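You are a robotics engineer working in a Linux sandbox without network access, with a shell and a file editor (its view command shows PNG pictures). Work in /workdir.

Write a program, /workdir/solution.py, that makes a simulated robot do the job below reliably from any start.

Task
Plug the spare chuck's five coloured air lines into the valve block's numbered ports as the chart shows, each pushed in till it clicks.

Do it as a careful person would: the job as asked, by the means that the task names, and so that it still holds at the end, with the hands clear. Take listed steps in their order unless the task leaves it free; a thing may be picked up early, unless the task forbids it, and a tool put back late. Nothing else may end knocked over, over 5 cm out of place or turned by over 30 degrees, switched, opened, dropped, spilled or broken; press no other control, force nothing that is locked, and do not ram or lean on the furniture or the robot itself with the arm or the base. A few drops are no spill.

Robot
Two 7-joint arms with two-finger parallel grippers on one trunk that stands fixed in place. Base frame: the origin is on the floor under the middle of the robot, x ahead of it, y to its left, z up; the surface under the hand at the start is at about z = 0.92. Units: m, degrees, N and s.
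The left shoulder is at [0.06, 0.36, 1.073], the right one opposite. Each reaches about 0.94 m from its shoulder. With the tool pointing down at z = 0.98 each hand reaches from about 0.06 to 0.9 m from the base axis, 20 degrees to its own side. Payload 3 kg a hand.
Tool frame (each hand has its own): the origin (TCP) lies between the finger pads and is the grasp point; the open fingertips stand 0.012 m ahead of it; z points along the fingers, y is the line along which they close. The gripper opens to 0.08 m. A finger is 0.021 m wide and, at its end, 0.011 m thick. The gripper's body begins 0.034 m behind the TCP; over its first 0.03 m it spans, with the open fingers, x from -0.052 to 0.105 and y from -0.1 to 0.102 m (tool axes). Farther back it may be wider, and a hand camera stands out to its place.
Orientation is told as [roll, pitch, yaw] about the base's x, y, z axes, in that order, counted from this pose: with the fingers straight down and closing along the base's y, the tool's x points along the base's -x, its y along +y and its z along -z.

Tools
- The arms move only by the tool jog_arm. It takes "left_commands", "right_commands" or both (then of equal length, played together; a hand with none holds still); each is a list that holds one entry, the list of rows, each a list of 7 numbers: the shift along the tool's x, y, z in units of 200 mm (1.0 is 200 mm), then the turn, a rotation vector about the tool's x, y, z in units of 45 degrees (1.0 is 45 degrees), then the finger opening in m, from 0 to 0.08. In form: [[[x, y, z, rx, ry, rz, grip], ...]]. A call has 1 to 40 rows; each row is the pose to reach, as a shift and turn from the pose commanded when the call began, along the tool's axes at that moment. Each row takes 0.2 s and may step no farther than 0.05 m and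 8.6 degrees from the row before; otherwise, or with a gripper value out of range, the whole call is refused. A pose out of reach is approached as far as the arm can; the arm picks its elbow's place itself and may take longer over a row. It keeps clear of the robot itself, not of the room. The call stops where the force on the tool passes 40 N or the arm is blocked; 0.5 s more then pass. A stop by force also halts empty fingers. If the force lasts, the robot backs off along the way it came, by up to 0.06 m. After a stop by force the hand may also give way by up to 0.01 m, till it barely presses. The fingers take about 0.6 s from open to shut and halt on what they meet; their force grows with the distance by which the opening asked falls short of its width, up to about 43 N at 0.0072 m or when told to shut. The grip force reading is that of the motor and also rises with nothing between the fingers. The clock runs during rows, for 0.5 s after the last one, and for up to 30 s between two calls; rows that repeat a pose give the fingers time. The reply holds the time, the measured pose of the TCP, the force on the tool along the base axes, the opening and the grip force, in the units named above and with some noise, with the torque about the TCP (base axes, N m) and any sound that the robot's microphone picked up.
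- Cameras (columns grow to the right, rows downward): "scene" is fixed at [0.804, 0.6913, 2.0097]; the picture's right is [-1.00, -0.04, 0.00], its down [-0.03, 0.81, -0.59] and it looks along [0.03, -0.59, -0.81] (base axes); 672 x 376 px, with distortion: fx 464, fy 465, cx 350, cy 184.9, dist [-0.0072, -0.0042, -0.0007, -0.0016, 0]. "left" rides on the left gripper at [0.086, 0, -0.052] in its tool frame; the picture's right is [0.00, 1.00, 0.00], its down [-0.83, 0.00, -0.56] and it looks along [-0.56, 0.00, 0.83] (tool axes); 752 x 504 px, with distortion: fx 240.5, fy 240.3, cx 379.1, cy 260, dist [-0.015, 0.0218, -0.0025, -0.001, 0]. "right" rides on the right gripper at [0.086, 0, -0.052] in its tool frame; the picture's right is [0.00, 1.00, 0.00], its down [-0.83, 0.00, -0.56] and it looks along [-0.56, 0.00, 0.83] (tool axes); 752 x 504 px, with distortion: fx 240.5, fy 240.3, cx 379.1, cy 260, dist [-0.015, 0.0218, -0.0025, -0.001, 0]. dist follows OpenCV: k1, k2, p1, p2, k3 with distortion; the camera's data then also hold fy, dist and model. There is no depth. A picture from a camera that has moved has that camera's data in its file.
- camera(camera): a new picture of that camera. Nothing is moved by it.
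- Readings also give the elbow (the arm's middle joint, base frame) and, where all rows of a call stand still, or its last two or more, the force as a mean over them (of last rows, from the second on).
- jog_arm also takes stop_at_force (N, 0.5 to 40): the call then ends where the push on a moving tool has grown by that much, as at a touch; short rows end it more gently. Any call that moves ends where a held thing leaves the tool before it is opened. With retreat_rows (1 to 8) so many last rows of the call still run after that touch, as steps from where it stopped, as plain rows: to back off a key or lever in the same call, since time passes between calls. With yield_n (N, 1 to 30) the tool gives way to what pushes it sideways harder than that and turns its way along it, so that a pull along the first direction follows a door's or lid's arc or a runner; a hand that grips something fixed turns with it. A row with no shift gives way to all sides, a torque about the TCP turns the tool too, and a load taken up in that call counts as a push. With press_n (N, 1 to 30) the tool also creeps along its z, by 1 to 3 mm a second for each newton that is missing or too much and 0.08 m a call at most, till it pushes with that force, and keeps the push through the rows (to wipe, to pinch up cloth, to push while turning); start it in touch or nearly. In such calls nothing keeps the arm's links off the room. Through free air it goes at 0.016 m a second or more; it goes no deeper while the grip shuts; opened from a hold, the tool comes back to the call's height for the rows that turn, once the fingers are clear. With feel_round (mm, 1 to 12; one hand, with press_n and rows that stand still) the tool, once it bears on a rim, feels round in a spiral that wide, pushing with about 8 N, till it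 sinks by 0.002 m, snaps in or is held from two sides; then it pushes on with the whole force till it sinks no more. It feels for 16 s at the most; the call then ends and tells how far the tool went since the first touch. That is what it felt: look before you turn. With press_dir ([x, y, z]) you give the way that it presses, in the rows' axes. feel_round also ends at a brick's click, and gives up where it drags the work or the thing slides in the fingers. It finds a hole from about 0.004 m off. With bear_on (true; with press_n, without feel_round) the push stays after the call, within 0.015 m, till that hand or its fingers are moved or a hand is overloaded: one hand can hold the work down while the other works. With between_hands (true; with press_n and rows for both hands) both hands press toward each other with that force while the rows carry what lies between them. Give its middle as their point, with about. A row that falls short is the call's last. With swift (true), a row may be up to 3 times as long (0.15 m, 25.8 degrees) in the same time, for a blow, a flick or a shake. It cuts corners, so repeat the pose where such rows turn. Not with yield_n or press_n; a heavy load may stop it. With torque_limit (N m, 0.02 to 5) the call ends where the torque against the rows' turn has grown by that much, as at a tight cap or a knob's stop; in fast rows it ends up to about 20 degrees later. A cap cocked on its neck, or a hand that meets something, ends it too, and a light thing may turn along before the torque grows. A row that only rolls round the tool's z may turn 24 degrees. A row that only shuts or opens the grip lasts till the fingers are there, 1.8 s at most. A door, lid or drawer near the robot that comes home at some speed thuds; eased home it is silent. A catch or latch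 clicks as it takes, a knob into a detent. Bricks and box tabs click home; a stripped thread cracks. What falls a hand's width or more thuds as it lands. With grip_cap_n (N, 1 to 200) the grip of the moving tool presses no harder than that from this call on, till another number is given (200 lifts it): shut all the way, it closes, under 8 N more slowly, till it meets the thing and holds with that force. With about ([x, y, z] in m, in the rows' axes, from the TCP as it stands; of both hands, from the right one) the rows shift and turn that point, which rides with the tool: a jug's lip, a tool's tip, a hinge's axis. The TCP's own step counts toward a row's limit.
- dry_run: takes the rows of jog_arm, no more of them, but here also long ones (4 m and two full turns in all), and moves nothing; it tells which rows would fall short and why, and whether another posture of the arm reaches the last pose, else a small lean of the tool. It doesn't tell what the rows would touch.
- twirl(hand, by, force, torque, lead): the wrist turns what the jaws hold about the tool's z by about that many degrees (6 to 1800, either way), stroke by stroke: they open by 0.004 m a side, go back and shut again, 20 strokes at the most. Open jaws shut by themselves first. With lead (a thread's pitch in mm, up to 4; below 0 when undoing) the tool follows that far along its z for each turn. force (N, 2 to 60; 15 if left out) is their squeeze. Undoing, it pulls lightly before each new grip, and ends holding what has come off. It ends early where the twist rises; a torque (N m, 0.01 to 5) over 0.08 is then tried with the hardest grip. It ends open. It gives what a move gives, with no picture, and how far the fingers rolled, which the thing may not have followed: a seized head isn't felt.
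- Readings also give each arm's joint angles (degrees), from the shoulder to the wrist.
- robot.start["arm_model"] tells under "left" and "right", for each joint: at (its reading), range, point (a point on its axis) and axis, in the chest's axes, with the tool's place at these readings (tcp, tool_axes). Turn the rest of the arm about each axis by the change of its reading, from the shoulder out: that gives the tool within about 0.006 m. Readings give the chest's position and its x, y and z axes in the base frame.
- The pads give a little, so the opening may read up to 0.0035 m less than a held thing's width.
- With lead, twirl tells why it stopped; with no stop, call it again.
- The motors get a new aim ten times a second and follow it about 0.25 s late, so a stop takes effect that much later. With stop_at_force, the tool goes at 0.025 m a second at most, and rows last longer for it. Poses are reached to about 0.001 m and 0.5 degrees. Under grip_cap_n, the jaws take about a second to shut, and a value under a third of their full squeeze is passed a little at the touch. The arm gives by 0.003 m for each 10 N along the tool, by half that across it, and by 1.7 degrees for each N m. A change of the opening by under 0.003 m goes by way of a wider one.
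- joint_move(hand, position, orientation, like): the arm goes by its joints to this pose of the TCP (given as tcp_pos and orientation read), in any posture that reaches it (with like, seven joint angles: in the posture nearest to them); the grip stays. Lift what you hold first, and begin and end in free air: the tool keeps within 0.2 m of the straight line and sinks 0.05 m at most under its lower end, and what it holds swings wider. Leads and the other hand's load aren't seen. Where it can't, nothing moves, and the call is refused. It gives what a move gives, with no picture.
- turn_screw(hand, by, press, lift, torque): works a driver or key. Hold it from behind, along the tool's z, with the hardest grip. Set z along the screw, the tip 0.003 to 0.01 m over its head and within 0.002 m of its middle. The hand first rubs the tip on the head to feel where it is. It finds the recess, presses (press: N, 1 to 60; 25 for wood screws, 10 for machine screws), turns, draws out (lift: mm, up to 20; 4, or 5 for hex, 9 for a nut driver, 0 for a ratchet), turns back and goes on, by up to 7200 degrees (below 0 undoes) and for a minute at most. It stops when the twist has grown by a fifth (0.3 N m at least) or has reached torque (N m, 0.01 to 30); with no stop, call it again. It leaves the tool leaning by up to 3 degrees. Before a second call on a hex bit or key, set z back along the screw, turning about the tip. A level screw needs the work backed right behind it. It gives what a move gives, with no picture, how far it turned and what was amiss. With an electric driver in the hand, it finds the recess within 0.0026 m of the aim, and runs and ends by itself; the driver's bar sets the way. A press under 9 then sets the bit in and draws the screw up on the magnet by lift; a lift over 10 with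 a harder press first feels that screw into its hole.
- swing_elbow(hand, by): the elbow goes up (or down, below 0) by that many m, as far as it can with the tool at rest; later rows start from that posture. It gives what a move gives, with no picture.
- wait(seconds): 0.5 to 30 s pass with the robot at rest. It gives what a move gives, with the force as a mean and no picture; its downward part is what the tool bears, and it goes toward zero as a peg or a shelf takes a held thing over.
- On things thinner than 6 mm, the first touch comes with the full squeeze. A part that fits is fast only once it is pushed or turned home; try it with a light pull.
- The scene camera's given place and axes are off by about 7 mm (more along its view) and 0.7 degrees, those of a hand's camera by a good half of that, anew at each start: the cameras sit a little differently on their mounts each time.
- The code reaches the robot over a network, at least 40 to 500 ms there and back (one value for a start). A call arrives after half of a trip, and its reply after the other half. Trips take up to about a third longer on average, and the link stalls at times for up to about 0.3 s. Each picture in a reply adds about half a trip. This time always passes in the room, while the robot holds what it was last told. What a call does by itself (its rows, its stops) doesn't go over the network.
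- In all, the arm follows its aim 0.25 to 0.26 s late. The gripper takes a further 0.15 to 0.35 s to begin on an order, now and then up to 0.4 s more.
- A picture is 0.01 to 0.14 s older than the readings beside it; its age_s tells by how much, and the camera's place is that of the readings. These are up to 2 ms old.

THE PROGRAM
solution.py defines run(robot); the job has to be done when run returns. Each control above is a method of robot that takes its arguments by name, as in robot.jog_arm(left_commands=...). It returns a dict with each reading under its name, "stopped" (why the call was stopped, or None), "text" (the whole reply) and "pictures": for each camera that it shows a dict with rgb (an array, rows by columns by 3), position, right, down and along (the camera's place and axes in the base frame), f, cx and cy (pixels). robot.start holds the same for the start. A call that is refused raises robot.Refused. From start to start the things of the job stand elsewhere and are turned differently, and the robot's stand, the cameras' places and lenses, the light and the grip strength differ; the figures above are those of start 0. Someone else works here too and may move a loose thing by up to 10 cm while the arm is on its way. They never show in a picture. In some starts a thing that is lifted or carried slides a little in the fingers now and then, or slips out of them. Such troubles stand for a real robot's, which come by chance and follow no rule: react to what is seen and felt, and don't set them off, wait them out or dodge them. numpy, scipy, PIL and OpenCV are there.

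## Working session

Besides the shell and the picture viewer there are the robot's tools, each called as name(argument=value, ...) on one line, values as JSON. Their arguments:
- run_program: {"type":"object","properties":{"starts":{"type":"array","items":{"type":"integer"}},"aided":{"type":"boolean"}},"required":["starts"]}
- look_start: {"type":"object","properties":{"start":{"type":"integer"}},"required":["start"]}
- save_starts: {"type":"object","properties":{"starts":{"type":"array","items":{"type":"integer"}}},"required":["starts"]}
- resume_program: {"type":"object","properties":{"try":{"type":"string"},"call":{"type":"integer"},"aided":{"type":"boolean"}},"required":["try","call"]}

Start 0 reads:
t: 0.0
left_tcp_pos: [0.5492, 0.2483, 1.2506]
left_orientation: [0.0, 0.0, 0.0]
left_wrist_force: [0.1, 0.2, -0.7]
left_wrist_torque: [-0.01, -0.01, 0.01]
left_finger_gap: 0.0801
left_finger_force: 0.1
left_joint angles: [6.6, -10.2, 5.6, 103.6, 1.0, 86.5, 12.1]
left_elbow: [0.0835, 0.3507, 1.3995]
right_tcp_pos: [0.6243, -0.1903, 1.2056]
right_orientation: [0.0, 0.0, 0.0]
right_wrist_force: [0.3, 1.1, 1.0]
right_wrist_torque: [0.0, 0.01, -0.02]
right_finger_gap: 0.0798
right_finger_force: 0.1
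right_joint angles: [11.5, 5.0, 5.6, 92.4, -0.5, 82.6, 17.1]
right_elbow: [0.166, -0.327, 1.3826]
chest position: [-0.0, -0.0002, 1.073]
chest axes: [[1.0, 0.0, 0.0], [0.0, 1.0, 0.0], [0.0, 0.0, 1.0]]
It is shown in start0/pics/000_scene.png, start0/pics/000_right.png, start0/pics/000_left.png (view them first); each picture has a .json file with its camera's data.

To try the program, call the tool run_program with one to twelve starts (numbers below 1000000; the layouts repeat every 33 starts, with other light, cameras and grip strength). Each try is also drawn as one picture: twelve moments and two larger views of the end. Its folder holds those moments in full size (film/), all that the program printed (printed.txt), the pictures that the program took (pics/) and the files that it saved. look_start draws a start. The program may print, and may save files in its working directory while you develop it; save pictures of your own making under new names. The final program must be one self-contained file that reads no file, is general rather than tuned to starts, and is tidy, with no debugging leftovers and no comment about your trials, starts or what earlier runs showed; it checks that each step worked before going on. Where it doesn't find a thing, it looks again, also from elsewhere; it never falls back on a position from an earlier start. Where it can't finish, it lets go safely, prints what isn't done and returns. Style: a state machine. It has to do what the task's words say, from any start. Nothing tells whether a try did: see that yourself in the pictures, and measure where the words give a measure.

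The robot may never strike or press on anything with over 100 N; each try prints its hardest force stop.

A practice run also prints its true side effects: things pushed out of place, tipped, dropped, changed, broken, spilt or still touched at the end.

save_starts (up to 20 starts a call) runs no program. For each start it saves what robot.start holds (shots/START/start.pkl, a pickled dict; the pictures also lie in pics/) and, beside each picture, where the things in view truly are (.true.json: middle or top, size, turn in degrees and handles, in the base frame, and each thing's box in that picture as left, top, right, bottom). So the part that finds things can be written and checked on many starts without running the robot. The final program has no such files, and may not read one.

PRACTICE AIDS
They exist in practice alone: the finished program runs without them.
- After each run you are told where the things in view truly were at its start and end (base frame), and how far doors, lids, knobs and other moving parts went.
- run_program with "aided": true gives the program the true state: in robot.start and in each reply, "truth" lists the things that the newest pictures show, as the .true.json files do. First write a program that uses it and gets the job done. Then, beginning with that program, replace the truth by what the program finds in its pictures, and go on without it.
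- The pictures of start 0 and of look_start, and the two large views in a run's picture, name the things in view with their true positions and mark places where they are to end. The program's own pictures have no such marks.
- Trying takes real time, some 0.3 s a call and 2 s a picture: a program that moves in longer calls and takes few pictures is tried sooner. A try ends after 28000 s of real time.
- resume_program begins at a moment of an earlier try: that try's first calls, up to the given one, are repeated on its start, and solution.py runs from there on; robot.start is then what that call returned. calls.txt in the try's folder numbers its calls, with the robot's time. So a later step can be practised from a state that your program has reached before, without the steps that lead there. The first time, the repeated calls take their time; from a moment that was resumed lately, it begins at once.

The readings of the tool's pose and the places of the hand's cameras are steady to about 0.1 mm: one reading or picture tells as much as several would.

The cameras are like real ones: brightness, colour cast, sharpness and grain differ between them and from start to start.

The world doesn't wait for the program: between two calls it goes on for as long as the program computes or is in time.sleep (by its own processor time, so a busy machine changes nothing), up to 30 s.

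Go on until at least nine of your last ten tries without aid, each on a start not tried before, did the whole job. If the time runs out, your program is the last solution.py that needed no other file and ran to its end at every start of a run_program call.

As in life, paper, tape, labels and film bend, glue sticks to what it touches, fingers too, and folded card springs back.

```bash
cd /workdir; ls -laR . | head -50; cat start0/pics/*.json; nproc; free -g
```

```text
.:
total 16
drwxr-xr-x  4 agent agent 4096 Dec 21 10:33 .
drwxr-xr-x 22 root  root  4096 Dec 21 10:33 ..
drwxr-xr-x  2 agent agent 4096 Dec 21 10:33 pics
drwxr-xr-x  3 agent agent 4096 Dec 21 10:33 start0

./pics:
total 8
drwxr-xr-x 2 agent agent 4096 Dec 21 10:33 .
drwxr-xr-x 4 agent agent 4096 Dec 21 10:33 ..

./start0:
total 12
drwxr-xr-x 3 agent agent 4096 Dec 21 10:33 .
drwxr-xr-x 4 agent agent 4096 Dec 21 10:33 ..
drwxr-xr-x 2 agent agent 4096 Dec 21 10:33 pics

./start0/pics:
total 1404
drwxr-xr-x 2 agent agent   4096 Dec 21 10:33 .
drwxr-xr-x 3 agent agent   4096 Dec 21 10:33 ..
-rw-r--r-- 1 agent agent    271 Jan  1  1970 000_left.json
-rw-r--r-- 1 agent agent 512316 Jan  1  1970 000_left.png
-rw-r--r-- 1 agent agent    273 Jan  1  1970 000_right.json
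-rw-r--r-- 1 agent agent 490886 Jan  1  1970 000_right.png
-rw-r--r-- 1 agent agent    279 Jan  1  1970 000_scene.json
-rw-r--r-- 1 agent agent 405766 Jan  1  1970 000_scene.png
{"position": [0.462, 0.2484, 1.3019], "right": [-0.0009, 1.0, 0.001], "down": [0.8275, 0.0002, 0.5614], "along": [0.5614, 0.0013, -0.8275], "f": 240.5, "cx": 379.1, "cy": 260.0, "fy": 240.3, "dist": [-0.015, 0.0218, -0.0025, -0.001, 0], "model": "radial", "age_s": 0.056}{"position": [0.5383, -0.1906, 1.2577], "right": [-0.001, 1.0, 0.0008], "down": [0.8276, 0.0004, 0.5612], "along": [0.5612, 0.0012, -0.8276], "f": 240.5, "cx": 379.1, "cy": 260.0, "fy": 240.3, "dist": [-0.015, 0.0218, -0.0025, -0.001, 0], "model": "radial", "age_s": 0.045}{"position": [0.804, 0.6913, 2.0097], "right": [-0.9991, -0.0428, 0.0], "down": [-0.0346, 0.8081, -0.5881], "along": [0.0252, -0.5875, -0.8088], "f": 464.0, "cx": 350.0, "cy": 184.9, "fy": 465.0, "dist": [-0.0072, -0.0042, -0.0007, -0.0016, 0], "model": "radial", "age_s": 0.034}2
               total        used        free      shared  buff/cache   available
Mem:               3           0           3           0           0           3
Swap:              0           0           0
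```

View /workdir/start0/pics/000_scene.png

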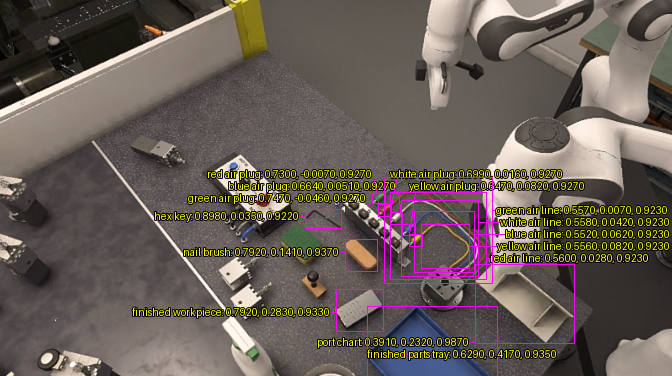

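View /workdir/start0/pics/000_right.png

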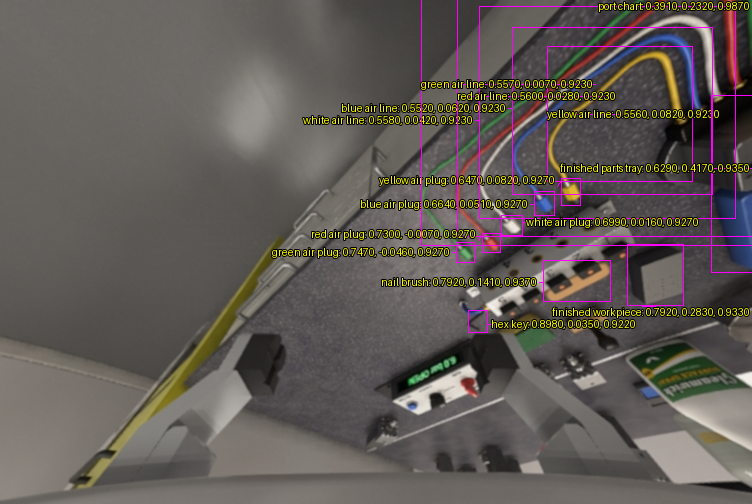

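View /workdir/start0/pics/000_left.png

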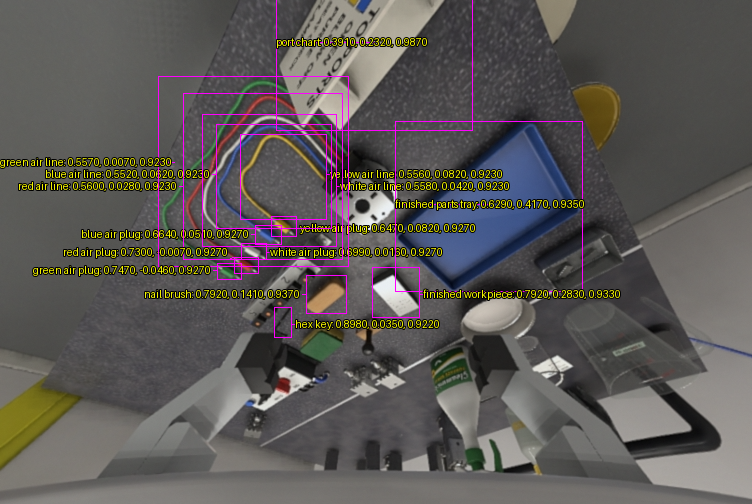

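save_starts(starts=[0,1,2,3,4,5,6,7,8,9,10,11,12,13,14,15,16,17,18,19])

```text
shots/0: start.pkl, pics/000_scene.true.json, pics/000_right.true.json, pics/000_left.true.json
shots/1: start.pkl, pics/000_scene.true.json, pics/000_right.true.json, pics/000_left.true.json
shots/2: start.pkl, pics/000_scene.true.json, pics/000_right.true.json, pics/000_left.true.json
shots/3: start.pkl, pics/000_scene.true.json, pics/000_right.true.json, pics/000_left.true.json
shots/4: start.pkl, pics/000_scene.true.json, pics/000_right.true.json, pics/000_left.true.json
shots/5: start.pkl, pics/000_scene.true.json, pics/000_right.true.json, pics/000_left.true.json
shots/6: start.pkl, pics/000_scene.true.json, pics/000_right.true.json, pics/000_left.true.json
shots/7: start.pkl, pics/000_scene.true.json, pics/000_right.true.json, pics/000_left.true.json
shots/8: start.pkl, pics/000_scene.true.json, pics/000_right.true.json, pics/000_left.true.json
shots/9: start.pkl, pics/000_scene.true.json, pics/000_right.true.json, pics/000_left.true.json
shots/10: start.pkl, pics/000_scene.true.json, pics/000_right.true.json, pics/000_left.true.json
shots/11: start.pkl, pics/000_scene.true.json, pics/000_right.true.json, pics/000_left.true.json
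shots/12: start.pkl, pics/000_scene.true.json, pics/000_right.true.json, pics/000_left.true.json
shots/13: start.pkl, pics/000_scene.true.json, pics/000_right.true.json, pics/000_left.true.json
shots/14: start.pkl, pics/000_scene.true.json, pics/000_right.true.json, pics/000_left.true.json
shots/15: start.pkl, pics/000_scene.true.json, pics/000_right.true.json, pics/000_left.true.json
shots/16: start.pkl, pics/000_scene.true.json, pics/000_right.true.json, pics/000_left.true.json
shots/17: start.pkl, pics/000_scene.true.json, pics/000_right.true.json, pics/000_left.true.json
shots/18: start.pkl, pics/000_scene.true.json, pics/000_right.true.json, pics/000_left.true.json
shots/19: start.pkl, pics/000_scene.true.json, pics/000_right.true.json, pics/000_left.true.json
```

save_starts(starts=[20,21,22,23,24,25,26,27,28,29,30,31,32])

```text
shots/20: start.pkl, pics/000_scene.true.json, pics/000_right.true.json, pics/000_left.true.json
shots/21: start.pkl, pics/000_scene.true.json, pics/000_right.true.json, pics/000_left.true.json
shots/22: start.pkl, pics/000_scene.true.json, pics/000_right.true.json, pics/000_left.true.json
shots/23: start.pkl, pics/000_scene.true.json, pics/000_right.true.json, pics/000_left.true.json
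shots/24: start.pkl, pics/000_scene.true.json, pics/000_right.true.json, pics/000_left.true.json
shots/25: start.pkl, pics/000_scene.true.json, pics/000_right.true.json, pics/000_left.true.json
shots/26: start.pkl, pics/000_scene.true.json, pics/000_right.true.json, pics/000_left.true.json
shots/27: start.pkl, pics/000_scene.true.json, pics/000_right.true.json, pics/000_left.true.json
shots/28: start.pkl, pics/000_scene.true.json, pics/000_right.true.json, pics/000_left.true.json
shots/29: start.pkl, pics/000_scene.true.json, pics/000_right.true.json, pics/000_left.true.json
shots/30: start.pkl, pics/000_scene.true.json, pics/000_right.true.json, pics/000_left.true.json
shots/31: start.pkl, pics/000_scene.true.json, pics/000_right.true.json, pics/000_left.true.json
shots/32: start.pkl, pics/000_scene.true.json, pics/000_right.true.json, pics/000_left.true.json
```

```bash
cd /workdir; ls shots/0/pics; cat shots/0/pics/000_scene.true.json; echo; python3 -c "
import pickle
d=pickle.load(open('shots/0/start.pkl','rb'))
for k,v in d.items():
    if k!='pictures': print(k,':',v)
for k,v in d['pictures'].items(): print(k,{a:(b if a!='rgb' else b.shape) for a,b in v.items()})
"; python3 -V; pip list 2>/dev/null
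```

```text
000_left.json
000_left.png
000_left.true.json
000_right.json
000_right.png
000_right.true.json
000_scene.json
000_scene.png
000_scene.true.json
{"time_s": 0.0, "things": [{"name": "yellow air line", "centre": [0.556, 0.082, 0.923], "corners": [[0.565, 0.164, 0.928], [0.507, 0.096, 0.922], [0.582, 0.029, 0.922], [0.631, 0.067, 0.927]], "top_z": 0.928, "box": [421, 224, 469, 268]}, {"name": "yellow air plug", "centre": [0.647, 0.082, 0.927], "size": [0.016, 0.014, 0.046], "yaw": -45.0, "tilt": 90, "foot_top_z": [0.92, 0.934], "box": [409, 234, 422, 246]}, {"name": "blue air line", "centre": [0.552, 0.062, 0.923], "corners": [[0.556, 0.173, 0.928], [0.496, 0.103, 0.922], [0.588, -0.012, 0.922], [0.649, 0.035, 0.927]], "top_z": 0.928, "box": [414, 211, 474, 272]}, {"name": "blue air plug", "centre": [0.664, 0.051, 0.927], "size": [0.016, 0.014, 0.046], "yaw": -43.0, "tilt": 90, "foot_top_z": [0.92, 0.934], "box": [402, 224, 415, 235]}, {"name": "white air line", "centre": [0.558, 0.042, 0.923], "corners": [[0.547, 0.182, 0.928], [0.484, 0.102, 0.922], [0.625, -0.047, 0.922], [0.685, -0.001, 0.927]], "top_z": 0.928, "box": [401, 200, 478, 276]}, {"name": "white air plug", "centre": [0.699, 0.016, 0.927], "size": [0.016, 0.014, 0.046], "yaw": -39.0, "tilt": 90, "foot_top_z": [0.92, 0.934], "box": [390, 212, 402, 224]}, {"name": "red air line", "centre": [0.56, 0.028, 0.923], "corners": [[0.538, 0.191, 0.928], [0.462, 0.103, 0.922], [0.626, -0.075, 0.922], [0.715, -0.023, 0.927]], "top_z": 0.928, "box": [390, 192, 486, 279]}, {"name": "red air plug", "centre": [0.73, -0.007, 0.927], "size": [0.016, 0.014, 0.046], "yaw": -44.0, "tilt": 90, "foot_top_z": [0.92, 0.934], "box": [378, 204, 391, 216]}, {"name": "green air line", "centre": [0.557, 0.007, 0.923], "corners":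 [[0.529, 0.2, 0.928], [0.447, 0.105, 0.922], [0.651, -0.125, 0.922], [0.732, -0.061, 0.927]], "top_z": 0.928, "box": [384, 177, 492, 283]}, {"name": "green air plug", "centre": [0.747, -0.046, 0.927], "size": [0.016, 0.014, 0.046], "yaw": -44.0, "tilt": 90, "foot_top_z": [0.92, 0.934], "box": [372, 193, 385, 203]}, {"name": "port chart", "centre": [0.391, 0.232, 0.987], "size": [0.21, 0.097, 0.134], "yaw": -45.0, "tilt": 0, "foot_top_z": [0.92, 1.054], "box": [475, 264, 574, 343]}, {"name": "finished parts tray", "centre": [0.629, 0.417, 0.935], "size": [0.24, 0.17, 0.03], "yaw": -45.0, "tilt": 0, "foot_top_z": [0.92, 0.95], "box": [367, 306, 497, 384]}, {"name": "finished workpiece", "centre": [0.792, 0.283, 0.933], "size": [0.102, 0.049, 0.026], "yaw": 35.0, "tilt": 0, "foot_top_z": [0.92, 0.946], "box": [336, 289, 383, 331]}, {"name": "nail brush", "centre": [0.792, 0.141, 0.937], "size": [0.095, 0.036, 0.034], "yaw": -45.0, "tilt": 0, "foot_top_z": [0.92, 0.954], "box": [345, 239, 377, 271]}, {"name": "hex key", "centre": [0.898, 0.035, 0.922], "size": [0.095, 0.036, 0.005], "yaw": -35.0, "tilt": 0, "foot_top_z": [0.92, 0.925], "handles": [[0.881, 0.029, 0.922]], "box": [305, 209, 341, 228]}]}
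stopped : None
text : t: 0.0
left_tcp_pos: [0.5492, 0.2483, 1.2506]
left_orientation: [0.0, 0.0, 0.0]
left_wrist_force: [0.1, 0.2, -0.7]
left_wrist_torque: [-0.01, -0.01, 0.01]
left_finger_gap: 0.0801
left_finger_force: 0.1
left_joint angles: [6.6, -10.2, 5.6, 103.6, 1.0, 86.5, 12.1]
left_elbow: [0.0835, 0.3507, 1.3995]
right_tcp_pos: [0.6243, -0.1903, 1.2056]
right_orientation: [0.0, 0.0, 0.0]
right_wrist_force: [0.3, 1.1, 1.0]
right_wrist_torque: [0.0, 0.01, -0.02]
right_finger_gap: 0.0798
right_finger_force: 0.1
right_joint angles: [11.5, 5.0, 5.6, 92.4, -0.5, 82.6, 17.1]
right_elbow: [0.166, -0.327, 1.3826]
chest position: [-0.0, -0.0002, 1.073]
chest axes: [[1.0, 0.0, 0.0], [0.0, 1.0, 0.0], [0.0, 0.0, 1.0]]
t : 0.0
left_tcp_pos : [0.5492, 0.2483, 1.2506]
left_orientation : [0.0, 0.0, 0.0]
left_wrist_force : [0.1, 0.2, -0.7]
left_wrist_torque : [-0.01, -0.01, 0.01]
left_finger_gap : 0.0801
left_finger_force : 0.1
left_joint angles : [6.6, -10.2, 5.6, 103.6, 1.0, 86.5, 12.1]
left_elbow : [0.0835, 0.3507, 1.3995]
right_tcp_pos : [0.6243, -0.1903, 1.2056]
right_orientation : [0.0, 0.0, 0.0]
right_wrist_force : [0.3, 1.1, 1.0]
right_wrist_torque : [0.0, 0.01, -0.02]
right_finger_gap : 0.0798
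right_finger_force : 0.1
right_joint angles : [11.5, 5.0, 5.6, 92.4, -0.5, 82.6, 17.1]
right_elbow : [0.166, -0.327, 1.3826]
chest position : [-0.0, -0.0002, 1.073]
chest axes : [[1.0, 0.0, 0.0], [0.0, 1.0, 0.0], [0.0, 0.0, 1.0]]
arm_model : {'left': {'at': [6.6, -10.22, 5.61, 103.65, 1.0, 86.53, 12.06], 'range': [[-164.0, 164.0], [-99.0, 99.0], [-164.0, 164.0], [6.0, 174.0], [-164.0, 164.0], [-33.0, 179.0], [-209.0, 119.0]], 'point': [[0.06, 0.36, 0.0], [0.06, 0.36, 0.0], [0.0043, 0.3664, 0.311], [0.0836, 0.3491, 0.3256], [0.463, 0.2666, 0.3846], [0.463, 0.2666, 0.3846], [0.5491, 0.2482, 0.2776]], 'axis': [[0.0, 0.0, -1.0], [0.115, 0.9934, 0.0], [0.1763, -0.0204, -0.9841], [0.21, 0.9775, 0.0174], [-0.9761, 0.2086, 0.0606], [0.209, 0.9779, 0.0], [0.0, 0.0, 1.0]], 'slides': [False, False, False, False, False, False, False], 'tcp': [0.5491, 0.2482, 0.1776], 'tool_axes': [[-1.0, 0.0, 0.0], [0.0, 1.0, 0.0], [0.0, 0.0, -1.0]]}, 'right': {'at': [11.45, 5.02, 5.57, 92.45, -0.49, 82.55, 17.07], 'range': [[-164.0, 164.0], [-99.0, 99.0], [-164.0, 164.0], [6.0, 174.0], [-164.0, 164.0], [-33.0, 179.0], [-209.0, 119.0]], 'point': [[0.06, -0.36, 0.0], [0.06, -0.36, 0.0], [0.0871, -0.3545, 0.3148], [0.1657, -0.3304, 0.3076], [0.5401, -0.2162, 0.3396], [0.5401, -0.2162, 0.3396], [0.6242, -0.1904, 0.2326]], 'axis': [[0.0, 0.0, 1.0], [-0.1986, 0.9801, 0.0], [0.0858, 0.0174, 0.9962], [-0.2924, 0.9562, 0.0085], [0.9479, 0.291, -0.1296], [-0.2935, 0.956, 0.0], [0.0, 0.0, -1.0]], 'slides': [False, False, False, False, False, False, False], 'tcp': [0.6242, -0.1904, 0.1326], 'tool_axes': [[-1.0, 0.0, 0.0], [0.0, 1.0, 0.0], [0.0, 0.0, -1.0]]}}
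scene {'position': array([0.804 , 0.6913, 2.0097]), 'right': array([-0.9991, -0.0428,  0.    ]), 'down': array([-0.0346,  0.8081, -0.5881]), 'along': array([ 0.0252, -0.5875, -0.8088]), 'f': 464.0, 'cx': 350.0, 'cy': 184.9, 'fy': 465.0, 'dist': array([-0.0072, -0.0042, -0.0007, -0.0016,  0.    ]), 'model': 'radial', 'age_s': 0.034, 'rgb': (376, 672, 3)}
right {'position': array([ 0.5383, -0.1906,  1.2577]), 'right': array([-1.e-03,  1.e+00,  8.e-04]), 'down': array([8.276e-01, 4.000e-04, 5.612e-01]), 'along': array([ 0.5612,  0.0012, -0.8276]), 'f': 240.5, 'cx': 379.1, 'cy': 260.0, 'fy': 240.3, 'dist': array([-0.015 ,  0.0218, -0.0025, -0.001 ,  0.    ]), 'model': 'radial', 'age_s': 0.045, 'rgb': (504, 752, 3)}
left {'position': array([0.462 , 0.2484, 1.3019]), 'right': array([-9.e-04,  1.e+00,  1.e-03]), 'down': array([8.275e-01, 2.000e-04, 5.614e-01]), 'along': array([ 0.5614,  0.0013, -0.8275]), 'f': 240.5, 'cx': 379.1, 'cy': 260.0, 'fy': 240.3, 'dist': array([-0.015 ,  0.0218, -0.0025, -0.001 ,  0.    ]), 'model': 'radial', 'age_s': 0.056, 'rgb': (504, 752, 3)}
Python 3.13.15
```

```bash
cd /workdir; mkdir -p v; python3 -c "
import pickle,numpy as np,cv2,scipy
print(cv2.__version__,np.__version__,scipy.__version__)
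from PIL import Image
for cam in ['scene']:
  for g in range(3):
    ims=[]
    for s in range(g*12,min(33,g*12+12)):
        d=pickle.load(open(f'shots/{s}/start.pkl','rb'))
        im=d['pictures'][cam]['rgb'].copy()
        cv2.putText(im,str(s),(10,30),0,1,(255,255,0),2)
        ims.append(im)
    while len(ims)<12: ims.append(ims[0]*0)
    Image.fromarray(np.vstack([np.hstack(ims[i*3:i*3+3]) for i in range(4)])).save(f'v/{cam}_{g}.png')
d=pickle.load(open('shots/0/start.pkl','rb'))
for c in ['left','right','scene']:
    Image.fromarray(cv2.resize(d['pictures'][c]['rgb'],None,fx=2.5,fy=2.5,interpolation=cv2.INTER_CUBIC)).save(f'v/s0_{c}.png')
"
python3 -c "
import json,pickle
for s in range(33):
    th={}
    for c in ['scene','left','right']:
        for t in json.load(open(f'shots/{s}/pics/000_{c}.true.json'))['things']: th[t['name']]=t
    d=pickle.load(open(f'shots/{s}/start.pkl','rb'))
    print(s,'L',d['left_tcp_pos'],'R',d['right_tcp_pos'],'cam',d['pictures']['scene']['position'])
    print('    ',[(n.split()[0],t['centre'],t.get('yaw')) for n,t in th.items() if 'plug' in n or 'chart' in n])
    print('    ',[n for n in th if 'air' not in n])
"
```

```text
4.12.0 2.3.5 1.16.1
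0 L [0.5492, 0.2483, 1.2506] R [0.6243, -0.1903, 1.2056] cam [0.804  0.6913 2.0097]
     [('yellow', [0.647, 0.082, 0.927], -45.0), ('blue', [0.664, 0.051, 0.927], -43.0), ('white', [0.699, 0.016, 0.927], -39.0), ('red', [0.73, -0.007, 0.927], -44.0), ('green', [0.747, -0.046, 0.927], -44.0), ('port', [0.391, 0.232, 0.987], -45.0)]
     ['port chart', 'finished parts tray', 'finished workpiece', 'nail brush', 'hex key']
1 L [0.4567, 0.2455, 1.2564] R [0.5873, -0.2481, 1.227] cam [ 1.8921 -1.1411  1.36  ]
     [('yellow', [0.646, 0.071, 0.927], -43.0), ('blue', [0.65, 0.018, 0.927], -49.0), ('white', [0.691, 0.006, 0.927], -49.0), ('red', [0.719, -0.019, 0.927], -51.0), ('green', [0.759, -0.042, 0.927], -44.0), ('port', [0.414, 0.262, 0.987], -7.0)]
     ['port chart', 'finished parts tray']
2 L [0.5158, 0.1696, 1.2171] R [0.4989, -0.2326, 1.2647] cam [ 1.7973 -2.1141  1.8491]
     [('yellow', [0.598, -0.056, 0.927], -48.0), ('blue', [0.63, -0.072, 0.927], -43.0), ('white', [0.675, -0.091, 0.927], -45.0), ('red', [0.7, -0.118, 0.927], -44.0), ('green', [0.714, -0.167, 0.927], -52.0), ('port', [0.347, 0.151, 0.987], -28.0)]
     ['port chart', 'finished parts tray', 'finished workpiece', 'nail brush', 'rubber stamp', 'cut-out slug']
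3 L [0.4847, -0.0245, 1.2822] R [0.4103, -0.4495, 1.2345] cam [-0.4082  0.2956  1.5364]
     [('yellow', [0.377, -0.278, 0.927], -97.0), ('blue', [0.421, -0.337, 0.927], -90.0), ('white', [0.387, -0.38, 0.927], -88.0), ('red', [0.405, -0.42, 0.927], -95.0), ('green', [0.384, -0.486, 0.927], -90.0), ('port', [0.461, 0.019, 0.987], -92.0)]
     ['port chart', 'nail brush', 'hex key', 'sponge', 'finished parts tray']
4 L [0.4852, -0.0064, 1.2699] R [0.4449, -0.5332, 1.2876] cam [1.2295 0.1234 1.5757]
     [('yellow', [0.404, -0.324, 0.927], -88.0), ('blue', [0.393, -0.388, 0.927], -89.0), ('white', [0.383, -0.423, 0.927], -84.0), ('red', [0.393, -0.473, 0.927], -86.0), ('green', [0.39, -0.54, 0.927], -94.0), ('port', [0.36, -0.048, 0.987], -116.0)]
     ['port chart', 'hex key', 'nail brush', 'finished parts tray', 'sponge']
5 L [0.6246, 0.2256, 1.2158] R [0.6053, -0.2758, 1.2899] cam [ 1.084  -1.6043  1.4717]
     [('yellow', [0.62, 0.038, 0.927], -38.0), ('blue', [0.634, -0.002, 0.927], -42.0), ('white', [0.67, -0.024, 0.927], -45.0), ('red', [0.704, -0.04, 0.927], -41.0), ('green', [0.719, -0.116, 0.927], -38.0), ('port', [0.435, 0.321, 0.987], -44.0)]
     ['finished workpiece', 'nail brush', 'finished parts tray', 'port chart', 'rubber stamp', 'steel parts dish']
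6 L [0.4838, -0.0354, 1.2721] R [0.3898, -0.4149, 1.2198] cam [ 0.8969 -0.9892  2.32  ]
     [('yellow', [0.414, -0.273, 0.927], -88.0), ('blue', [0.42, -0.348, 0.927], -90.0), ('white', [0.391, -0.389, 0.927], -85.0), ('red', [0.415, -0.428, 0.927], -90.0), ('green', [0.405, -0.476, 0.927], -90.0), ('port', [0.372, 0.007, 0.987], -106.0)]
     ['nail brush', 'port chart', 'hex key', 'finished parts tray', 'sponge', 'rubber stamp']
7 L [0.5881, 0.1731, 1.2767] R [0.5719, -0.3209, 1.2828] cam [ 1.3554 -1.6553  1.4118]
     [('yellow', [0.627, -0.07, 0.927], -38.0), ('blue', [0.655, -0.11, 0.927], -46.0), ('white', [0.702, -0.126, 0.927], -42.0), ('red', [0.731, -0.151, 0.927], -48.0), ('green', [0.786, -0.204, 0.927], -48.0), ('port', [0.415, 0.134, 0.987], -24.0)]
     ['port chart', 'finished parts tray', 'finished workpiece', 'nail brush']
8 L [0.4701, 0.2631, 1.2165] R [0.482, -0.0557, 1.2153] cam [0.7536 1.1618 2.0759]
     [('yellow', [0.621, 0.123, 0.927], -48.0), ('blue', [0.666, 0.098, 0.927], -41.0), ('white', [0.691, 0.072, 0.927], -48.0), ('red', [0.732, 0.056, 0.927], -47.0), ('green', [0.743, 0.012, 0.927], -42.0), ('port', [0.403, 0.347, 0.987], -52.0)]
     ['port chart', 'finished parts tray', 'nail brush', 'finished workpiece']
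9 L [0.4833, -0.0394, 1.2273] R [0.3925, -0.4552, 1.233] cam [-0.4028 -2.1579  1.7431]
     [('yellow', [0.447, -0.346, 0.927], -92.0), ('blue', [0.437, -0.389, 0.927], -97.0), ('white', [0.461, -0.423, 0.927], -90.0), ('red', [0.43, -0.467, 0.927], -95.0), ('green', [0.463, -0.514, 0.927], -96.0), ('port', [0.513, -0.036, 0.987], -87.0)]
     ['port chart', 'nail brush', 'finished parts tray', 'hex key', 'sponge']
10 L [0.4853, -0.0024, 1.2991] R [0.3614, -0.3845, 1.244] cam [-0.5826 -2.5167  1.6752]
     [('yellow', [0.455, -0.298, 0.927], -89.0), ('blue', [0.45, -0.334, 0.927], -96.0), ('white', [0.442, -0.37, 0.927], -93.0), ('red', [0.451, -0.415, 0.927], -86.0), ('green', [0.426, -0.484, 0.927], -93.0), ('port', [0.517, 0.005, 0.987], -88.0)]
     ['port chart', 'nail brush', 'hex key', 'finished parts tray']
11 L [0.5609, 0.2086, 1.2593] R [0.5195, -0.2325, 1.2811] cam [-0.3413 -0.2773  1.6089]
     [('yellow', [0.652, 0.014, 0.927], -41.0), ('blue', [0.676, -0.029, 0.927], -45.0), ('white', [0.688, -0.074, 0.927], -52.0), ('red', [0.732, -0.086, 0.927], -42.0), ('green', [0.783, -0.126, 0.927], -40.0), ('port', [0.449, 0.253, 0.987], -50.0)]
     ['port chart', 'finished parts tray', 'finished workpiece', 'nail brush']
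12 L [0.5501, 0.1953, 1.2855] R [0.4893, -0.2599, 1.242] cam [-0.2487  0.1121  1.5297]
     [('yellow', [0.654, 0.004, 0.927], -51.0), ('blue', [0.689, -0.023, 0.927], -44.0), ('white', [0.712, -0.048, 0.927], -43.0), ('red', [0.738, -0.074, 0.927], -45.0), ('green', [0.777, -0.121, 0.927], -40.0), ('port', [0.442, 0.226, 0.987], -41.0)]
     ['port chart', 'finished parts tray', 'finished workpiece', 'nail brush']
13 L [0.5342, -0.0335, 1.2265] R [0.3576, -0.5422, 1.2263] cam [-0.5272 -1.637   1.6485]
     [('yellow', [0.435, -0.332, 0.927], -86.0), ('blue', [0.431, -0.389, 0.927], -92.0), ('white', [0.458, -0.43, 0.927], -94.0), ('red', [0.432, -0.468, 0.927], -93.0), ('green', [0.437, -0.531, 0.927], -89.0), ('port', [0.503, -0.034, 0.987], -90.0)]
     ['port chart', 'finished parts tray', 'hex key', 'nail brush', 'finished workpiece', 'sponge']
14 L [0.5114, 0.2569, 1.2951] R [0.5288, -0.1594, 1.2956] cam [0.9336 0.9586 2.2355]
     [('yellow', [0.591, 0.048, 0.927], -46.0), ('blue', [0.638, 0.019, 0.927], -40.0), ('white', [0.667, -0.027, 0.927], -45.0), ('red', [0.688, -0.059, 0.927], -51.0), ('green', [0.72, -0.08, 0.927], -44.0), ('port', [0.396, 0.263, 0.987], -51.0)]
     ['port chart', 'finished parts tray', 'finished workpiece']
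15 L [0.5317, 0.1786, 1.2302] R [0.6032, -0.2605, 1.194] cam [0.9216 0.5407 2.1521]
     [('yellow', [0.619, 0.043, 0.927], -42.0), ('blue', [0.629, -0.011, 0.927], -42.0), ('white', [0.651, -0.038, 0.927], -39.0), ('red', [0.686, -0.061, 0.927], -42.0), ('green', [0.744, -0.089, 0.927], -45.0), ('port', [0.363, 0.248, 0.987], -47.0)]
     ['port chart', 'finished parts tray', 'nail brush', 'finished workpiece', 'rubber stamp']
16 L [0.5549, 0.2006, 1.2254] R [0.5066, -0.3479, 1.2268] cam [0.9155 0.6631 1.9397]
     [('yellow', [0.601, -0.028, 0.927], -39.0), ('blue', [0.63, -0.078, 0.927], -46.0), ('white', [0.676, -0.086, 0.927], -39.0), ('red', [0.69, -0.121, 0.927], -48.0), ('green', [0.754, -0.16, 0.927], -46.0), ('port', [0.387, 0.19, 0.987], -48.0)]
     ['port chart', 'finished parts tray', 'finished workpiece', 'nail brush', 'cut-out slug', 'rubber stamp']
17 L [0.4988, 0.2568, 1.2867] R [0.5372, -0.1946, 1.2807] cam [ 1.0151 -1.5243  1.639 ]
     [('yellow', [0.626, 0.094, 0.927], -41.0), ('blue', [0.661, 0.047, 0.927], -38.0), ('white', [0.679, 0.001, 0.927], -48.0), ('red', [0.725, -0.007, 0.927], -44.0), ('green', [0.781, -0.069, 0.927], -39.0), ('port', [0.442, 0.3, 0.987], -39.0)]
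     ['port chart', 'finished parts tray']
18 L [0.6185, 0.1667, 1.2137] R [0.5289, -0.4246, 1.2193] cam [ 1.3909 -0.3409  2.3086]
     [('yellow', [0.598, -0.124, 0.927], -39.0), ('blue', [0.638, -0.143, 0.927], -43.0), ('white', [0.673, -0.162, 0.927], -46.0), ('red', [0.707, -0.18, 0.927], -48.0), ('green', [0.737, -0.236, 0.927], -42.0), ('port', [0.384, 0.095, 0.987], -73.0)]
     ['finished parts tray', 'finished workpiece', 'port chart', 'nail brush', 'steel parts dish', 'cut-out slug']
19 L [0.5633, 0.1869, 1.2132] R [0.5077, -0.3397, 1.2121] cam [ 1.0966 -1.6093  1.6422]
     [('yellow', [0.596, -0.048, 0.927], -48.0), ('blue', [0.626, -0.071, 0.927], -52.0), ('white', [0.655, -0.095, 0.927], -43.0), ('red', [0.671, -0.132, 0.927], -48.0), ('green', [0.752, -0.161, 0.927], -47.0), ('port', [0.327, 0.123, 0.987], -33.0)]
     ['finished parts tray', 'finished workpiece', 'port chart', 'nail brush', 'rubber stamp', 'cut-out slug']
20 L [0.4151, 0.3031, 1.2187] R [0.508, -0.1367, 1.294] cam [ 1.4466 -0.0373  2.2956]
     [('yellow', [0.619, 0.104, 0.927], -50.0), ('blue', [0.627, 0.062, 0.927], -46.0), ('white', [0.669, 0.046, 0.927], -45.0), ('red', [0.688, 0.012, 0.927], -46.0), ('green', [0.704, -0.031, 0.927], -51.0), ('port', [0.35, 0.295, 0.987], -62.0)]
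     ['port chart', 'finished parts tray', 'finished workpiece']
21 L [0.611, 0.1131, 1.2506] R [0.452, -0.2662, 1.2331] cam [ 1.5248 -2.307   1.8055]
     [('yellow', [0.636, -0.054, 0.927], -48.0), ('blue', [0.665, -0.082, 0.927], -46.0), ('white', [0.699, -0.104, 0.927], -46.0), ('red', [0.713, -0.157, 0.927], -39.0), ('green', [0.777, -0.186, 0.927], -43.0), ('port', [0.466, 0.203, 0.987], -36.0)]
     ['port chart', 'finished parts tray', 'finished workpiece', 'nail brush', 'rubber stamp']
22 L [0.6015, 0.2105, 1.2435] R [0.5549, -0.2776, 1.2873] cam [-0.362  -0.1264  1.3709]
     [('yellow', [0.608, -0.061, 0.927], -45.0), ('blue', [0.682, -0.09, 0.927], -50.0), ('white', [0.69, -0.144, 0.927], -49.0), ('red', [0.723, -0.163, 0.927], -47.0), ('green', [0.765, -0.172, 0.927], -50.0), ('port', [0.456, 0.19, 0.987], -50.0)]
     ['port chart', 'finished parts tray', 'finished workpiece', 'cut-out slug', 'nail brush']
23 L [0.4814, -0.0592, 1.2062] R [0.3593, -0.5317, 1.2805] cam [ 0.2904 -2.0225  1.4828]
     [('yellow', [0.462, -0.331, 0.927], -94.0), ('blue', [0.455, -0.38, 0.927], -93.0), ('white', [0.457, -0.438, 0.927], -85.0), ('red', [0.469, -0.474, 0.927], -94.0), ('green', [0.454, -0.535, 0.927], -90.0), ('port', [0.417, -0.057, 0.987], -128.0)]
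     ['port chart', 'finished parts tray', 'hex key', 'finished workpiece', 'nail brush']
24 L [0.6447, 0.1907, 1.2086] R [0.507, -0.2941, 1.2475] cam [-0.3687 -0.1589  1.4209]
     [('yellow', [0.596, -0.008, 0.927], -49.0), ('blue', [0.636, -0.051, 0.927], -50.0), ('white', [0.652, -0.091, 0.927], -49.0), ('red', [0.702, -0.106, 0.927], -47.0), ('green', [0.752, -0.159, 0.927], -50.0), ('port', [0.384, 0.162, 0.987], -40.0)]
     ['finished workpiece', 'finished parts tray', 'nail brush', 'rubber stamp', 'port chart', 'steel parts dish']
25 L [0.531, 0.4172, 1.2134] R [0.5158, -0.1025, 1.2146] cam [ 1.0923 -1.7754  1.6595]
     [('yellow', [0.602, 0.204, 0.927], -38.0), ('blue', [0.634, 0.157, 0.927], -48.0), ('white', [0.652, 0.116, 0.927], -40.0), ('red', [0.697, 0.092, 0.927], -39.0), ('green', [0.732, 0.035, 0.927], -50.0), ('port', [0.408, 0.41, 0.987], -46.0)]
     ['port chart', 'finished parts tray', 'finished workpiece', 'nail brush', 'cut-out slug']
26 L [0.5469, 0.3879, 1.2255] R [0.5694, -0.1893, 1.2745] cam [ 1.5543 -1.7358  1.5123]
     [('yellow', [0.576, 0.097, 0.927], -46.0), ('blue', [0.636, 0.085, 0.927], -42.0), ('white', [0.661, 0.058, 0.927], -43.0), ('red', [0.684, 0.006, 0.927], -44.0), ('green', [0.712, -0.023, 0.927], -42.0), ('port', [0.38, 0.321, 0.987], -20.0)]
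     ['finished parts tray', 'port chart', 'finished workpiece', 'cut-out slug', 'scrap tin']
27 L [0.4844, -0.0246, 1.2915] R [0.3111, -0.4605, 1.2175] cam [-0.1631  0.3474  1.5681]
     [('yellow', [0.416, -0.359, 0.927], -97.0), ('blue', [0.405, -0.396, 0.927], -94.0), ('white', [0.401, -0.431, 0.927], -89.0), ('red', [0.402, -0.473, 0.927], -88.0), ('green', [0.396, -0.544, 0.927], -97.0), ('port', [0.447, -0.048, 0.987], -94.0)]
     ['port chart', 'nail brush', 'hex key', 'finished parts tray', 'sponge']
28 L [0.4776, -0.0849, 1.2204] R [0.3391, -0.422, 1.2445] cam [1.4067 0.073  2.1944]
     [('yellow', [0.454, -0.334, 0.927], -90.0), ('blue', [0.457, -0.399, 0.927], -86.0), ('white', [0.44, -0.439, 0.927], -91.0), ('red', [0.456, -0.478, 0.927], -91.0), ('green', [0.458, -0.521, 0.927], -95.0), ('port', [0.496, -0.038, 0.987], -108.0)]
     ['port chart', 'finished parts tray', 'nail brush', 'finished workpiece', 'hex key']
29 L [0.6237, 0.213, 1.2683] R [0.5707, -0.2441, 1.2387] cam [ 0.6763 -1.6507  1.3157]
     [('yellow', [0.597, 0.025, 0.927], -44.0), ('blue', [0.628, 0.005, 0.927], -51.0), ('white', [0.67, -0.01, 0.927], -49.0), ('red', [0.699, -0.041, 0.927], -51.0), ('green', [0.736, -0.081, 0.927], -42.0), ('port', [0.428, 0.302, 0.987], -52.0)]
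     ['finished workpiece', 'nail brush', 'port chart', 'finished parts tray', 'rubber stamp']
30 L [0.4788, -0.079, 1.1954] R [0.3906, -0.4155, 1.2944] cam [-0.3903 -1.7157  1.6281]
     [('yellow', [0.454, -0.29, 0.927], -96.0), ('blue', [0.43, -0.337, 0.927], -90.0), ('white', [0.451, -0.371, 0.927], -91.0), ('red', [0.433, -0.418, 0.927], -93.0), ('green', [0.46, -0.463, 0.927], -97.0), ('port', [0.423, -0.007, 0.987], -82.0)]
     ['port chart', 'finished parts tray', 'finished workpiece', 'nail brush', 'hex key']
31 L [0.4846, -0.0249, 1.2806] R [0.3648, -0.459, 1.2975] cam [ 0.0745 -2.018   1.5795]
     [('yellow', [0.415, -0.329, 0.927], -96.0), ('blue', [0.418, -0.403, 0.927], -92.0), ('white', [0.412, -0.439, 0.927], -92.0), ('red', [0.416, -0.478, 0.927], -90.0), ('green', [0.38, -0.519, 0.927], -92.0), ('port', [0.409, -0.048, 0.987], -71.0)]
     ['port chart', 'finished parts tray', 'nail brush', 'hex key']
32 L [0.4809, -0.0647, 1.2319] R [0.3385, -0.4301, 1.2849] cam [-0.2761 -1.7654  1.6236]
     [('yellow', [0.507, -0.277, 0.927], -84.0), ('blue', [0.508, -0.352, 0.927], -91.0), ('white', [0.509, -0.392, 0.927], -91.0), ('red', [0.501, -0.428, 0.927], -87.0), ('green', [0.487, -0.492, 0.927], -91.0), ('port', [0.556, 0.004, 0.987], -80.0)]
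     ['port chart', 'finished parts tray']
```

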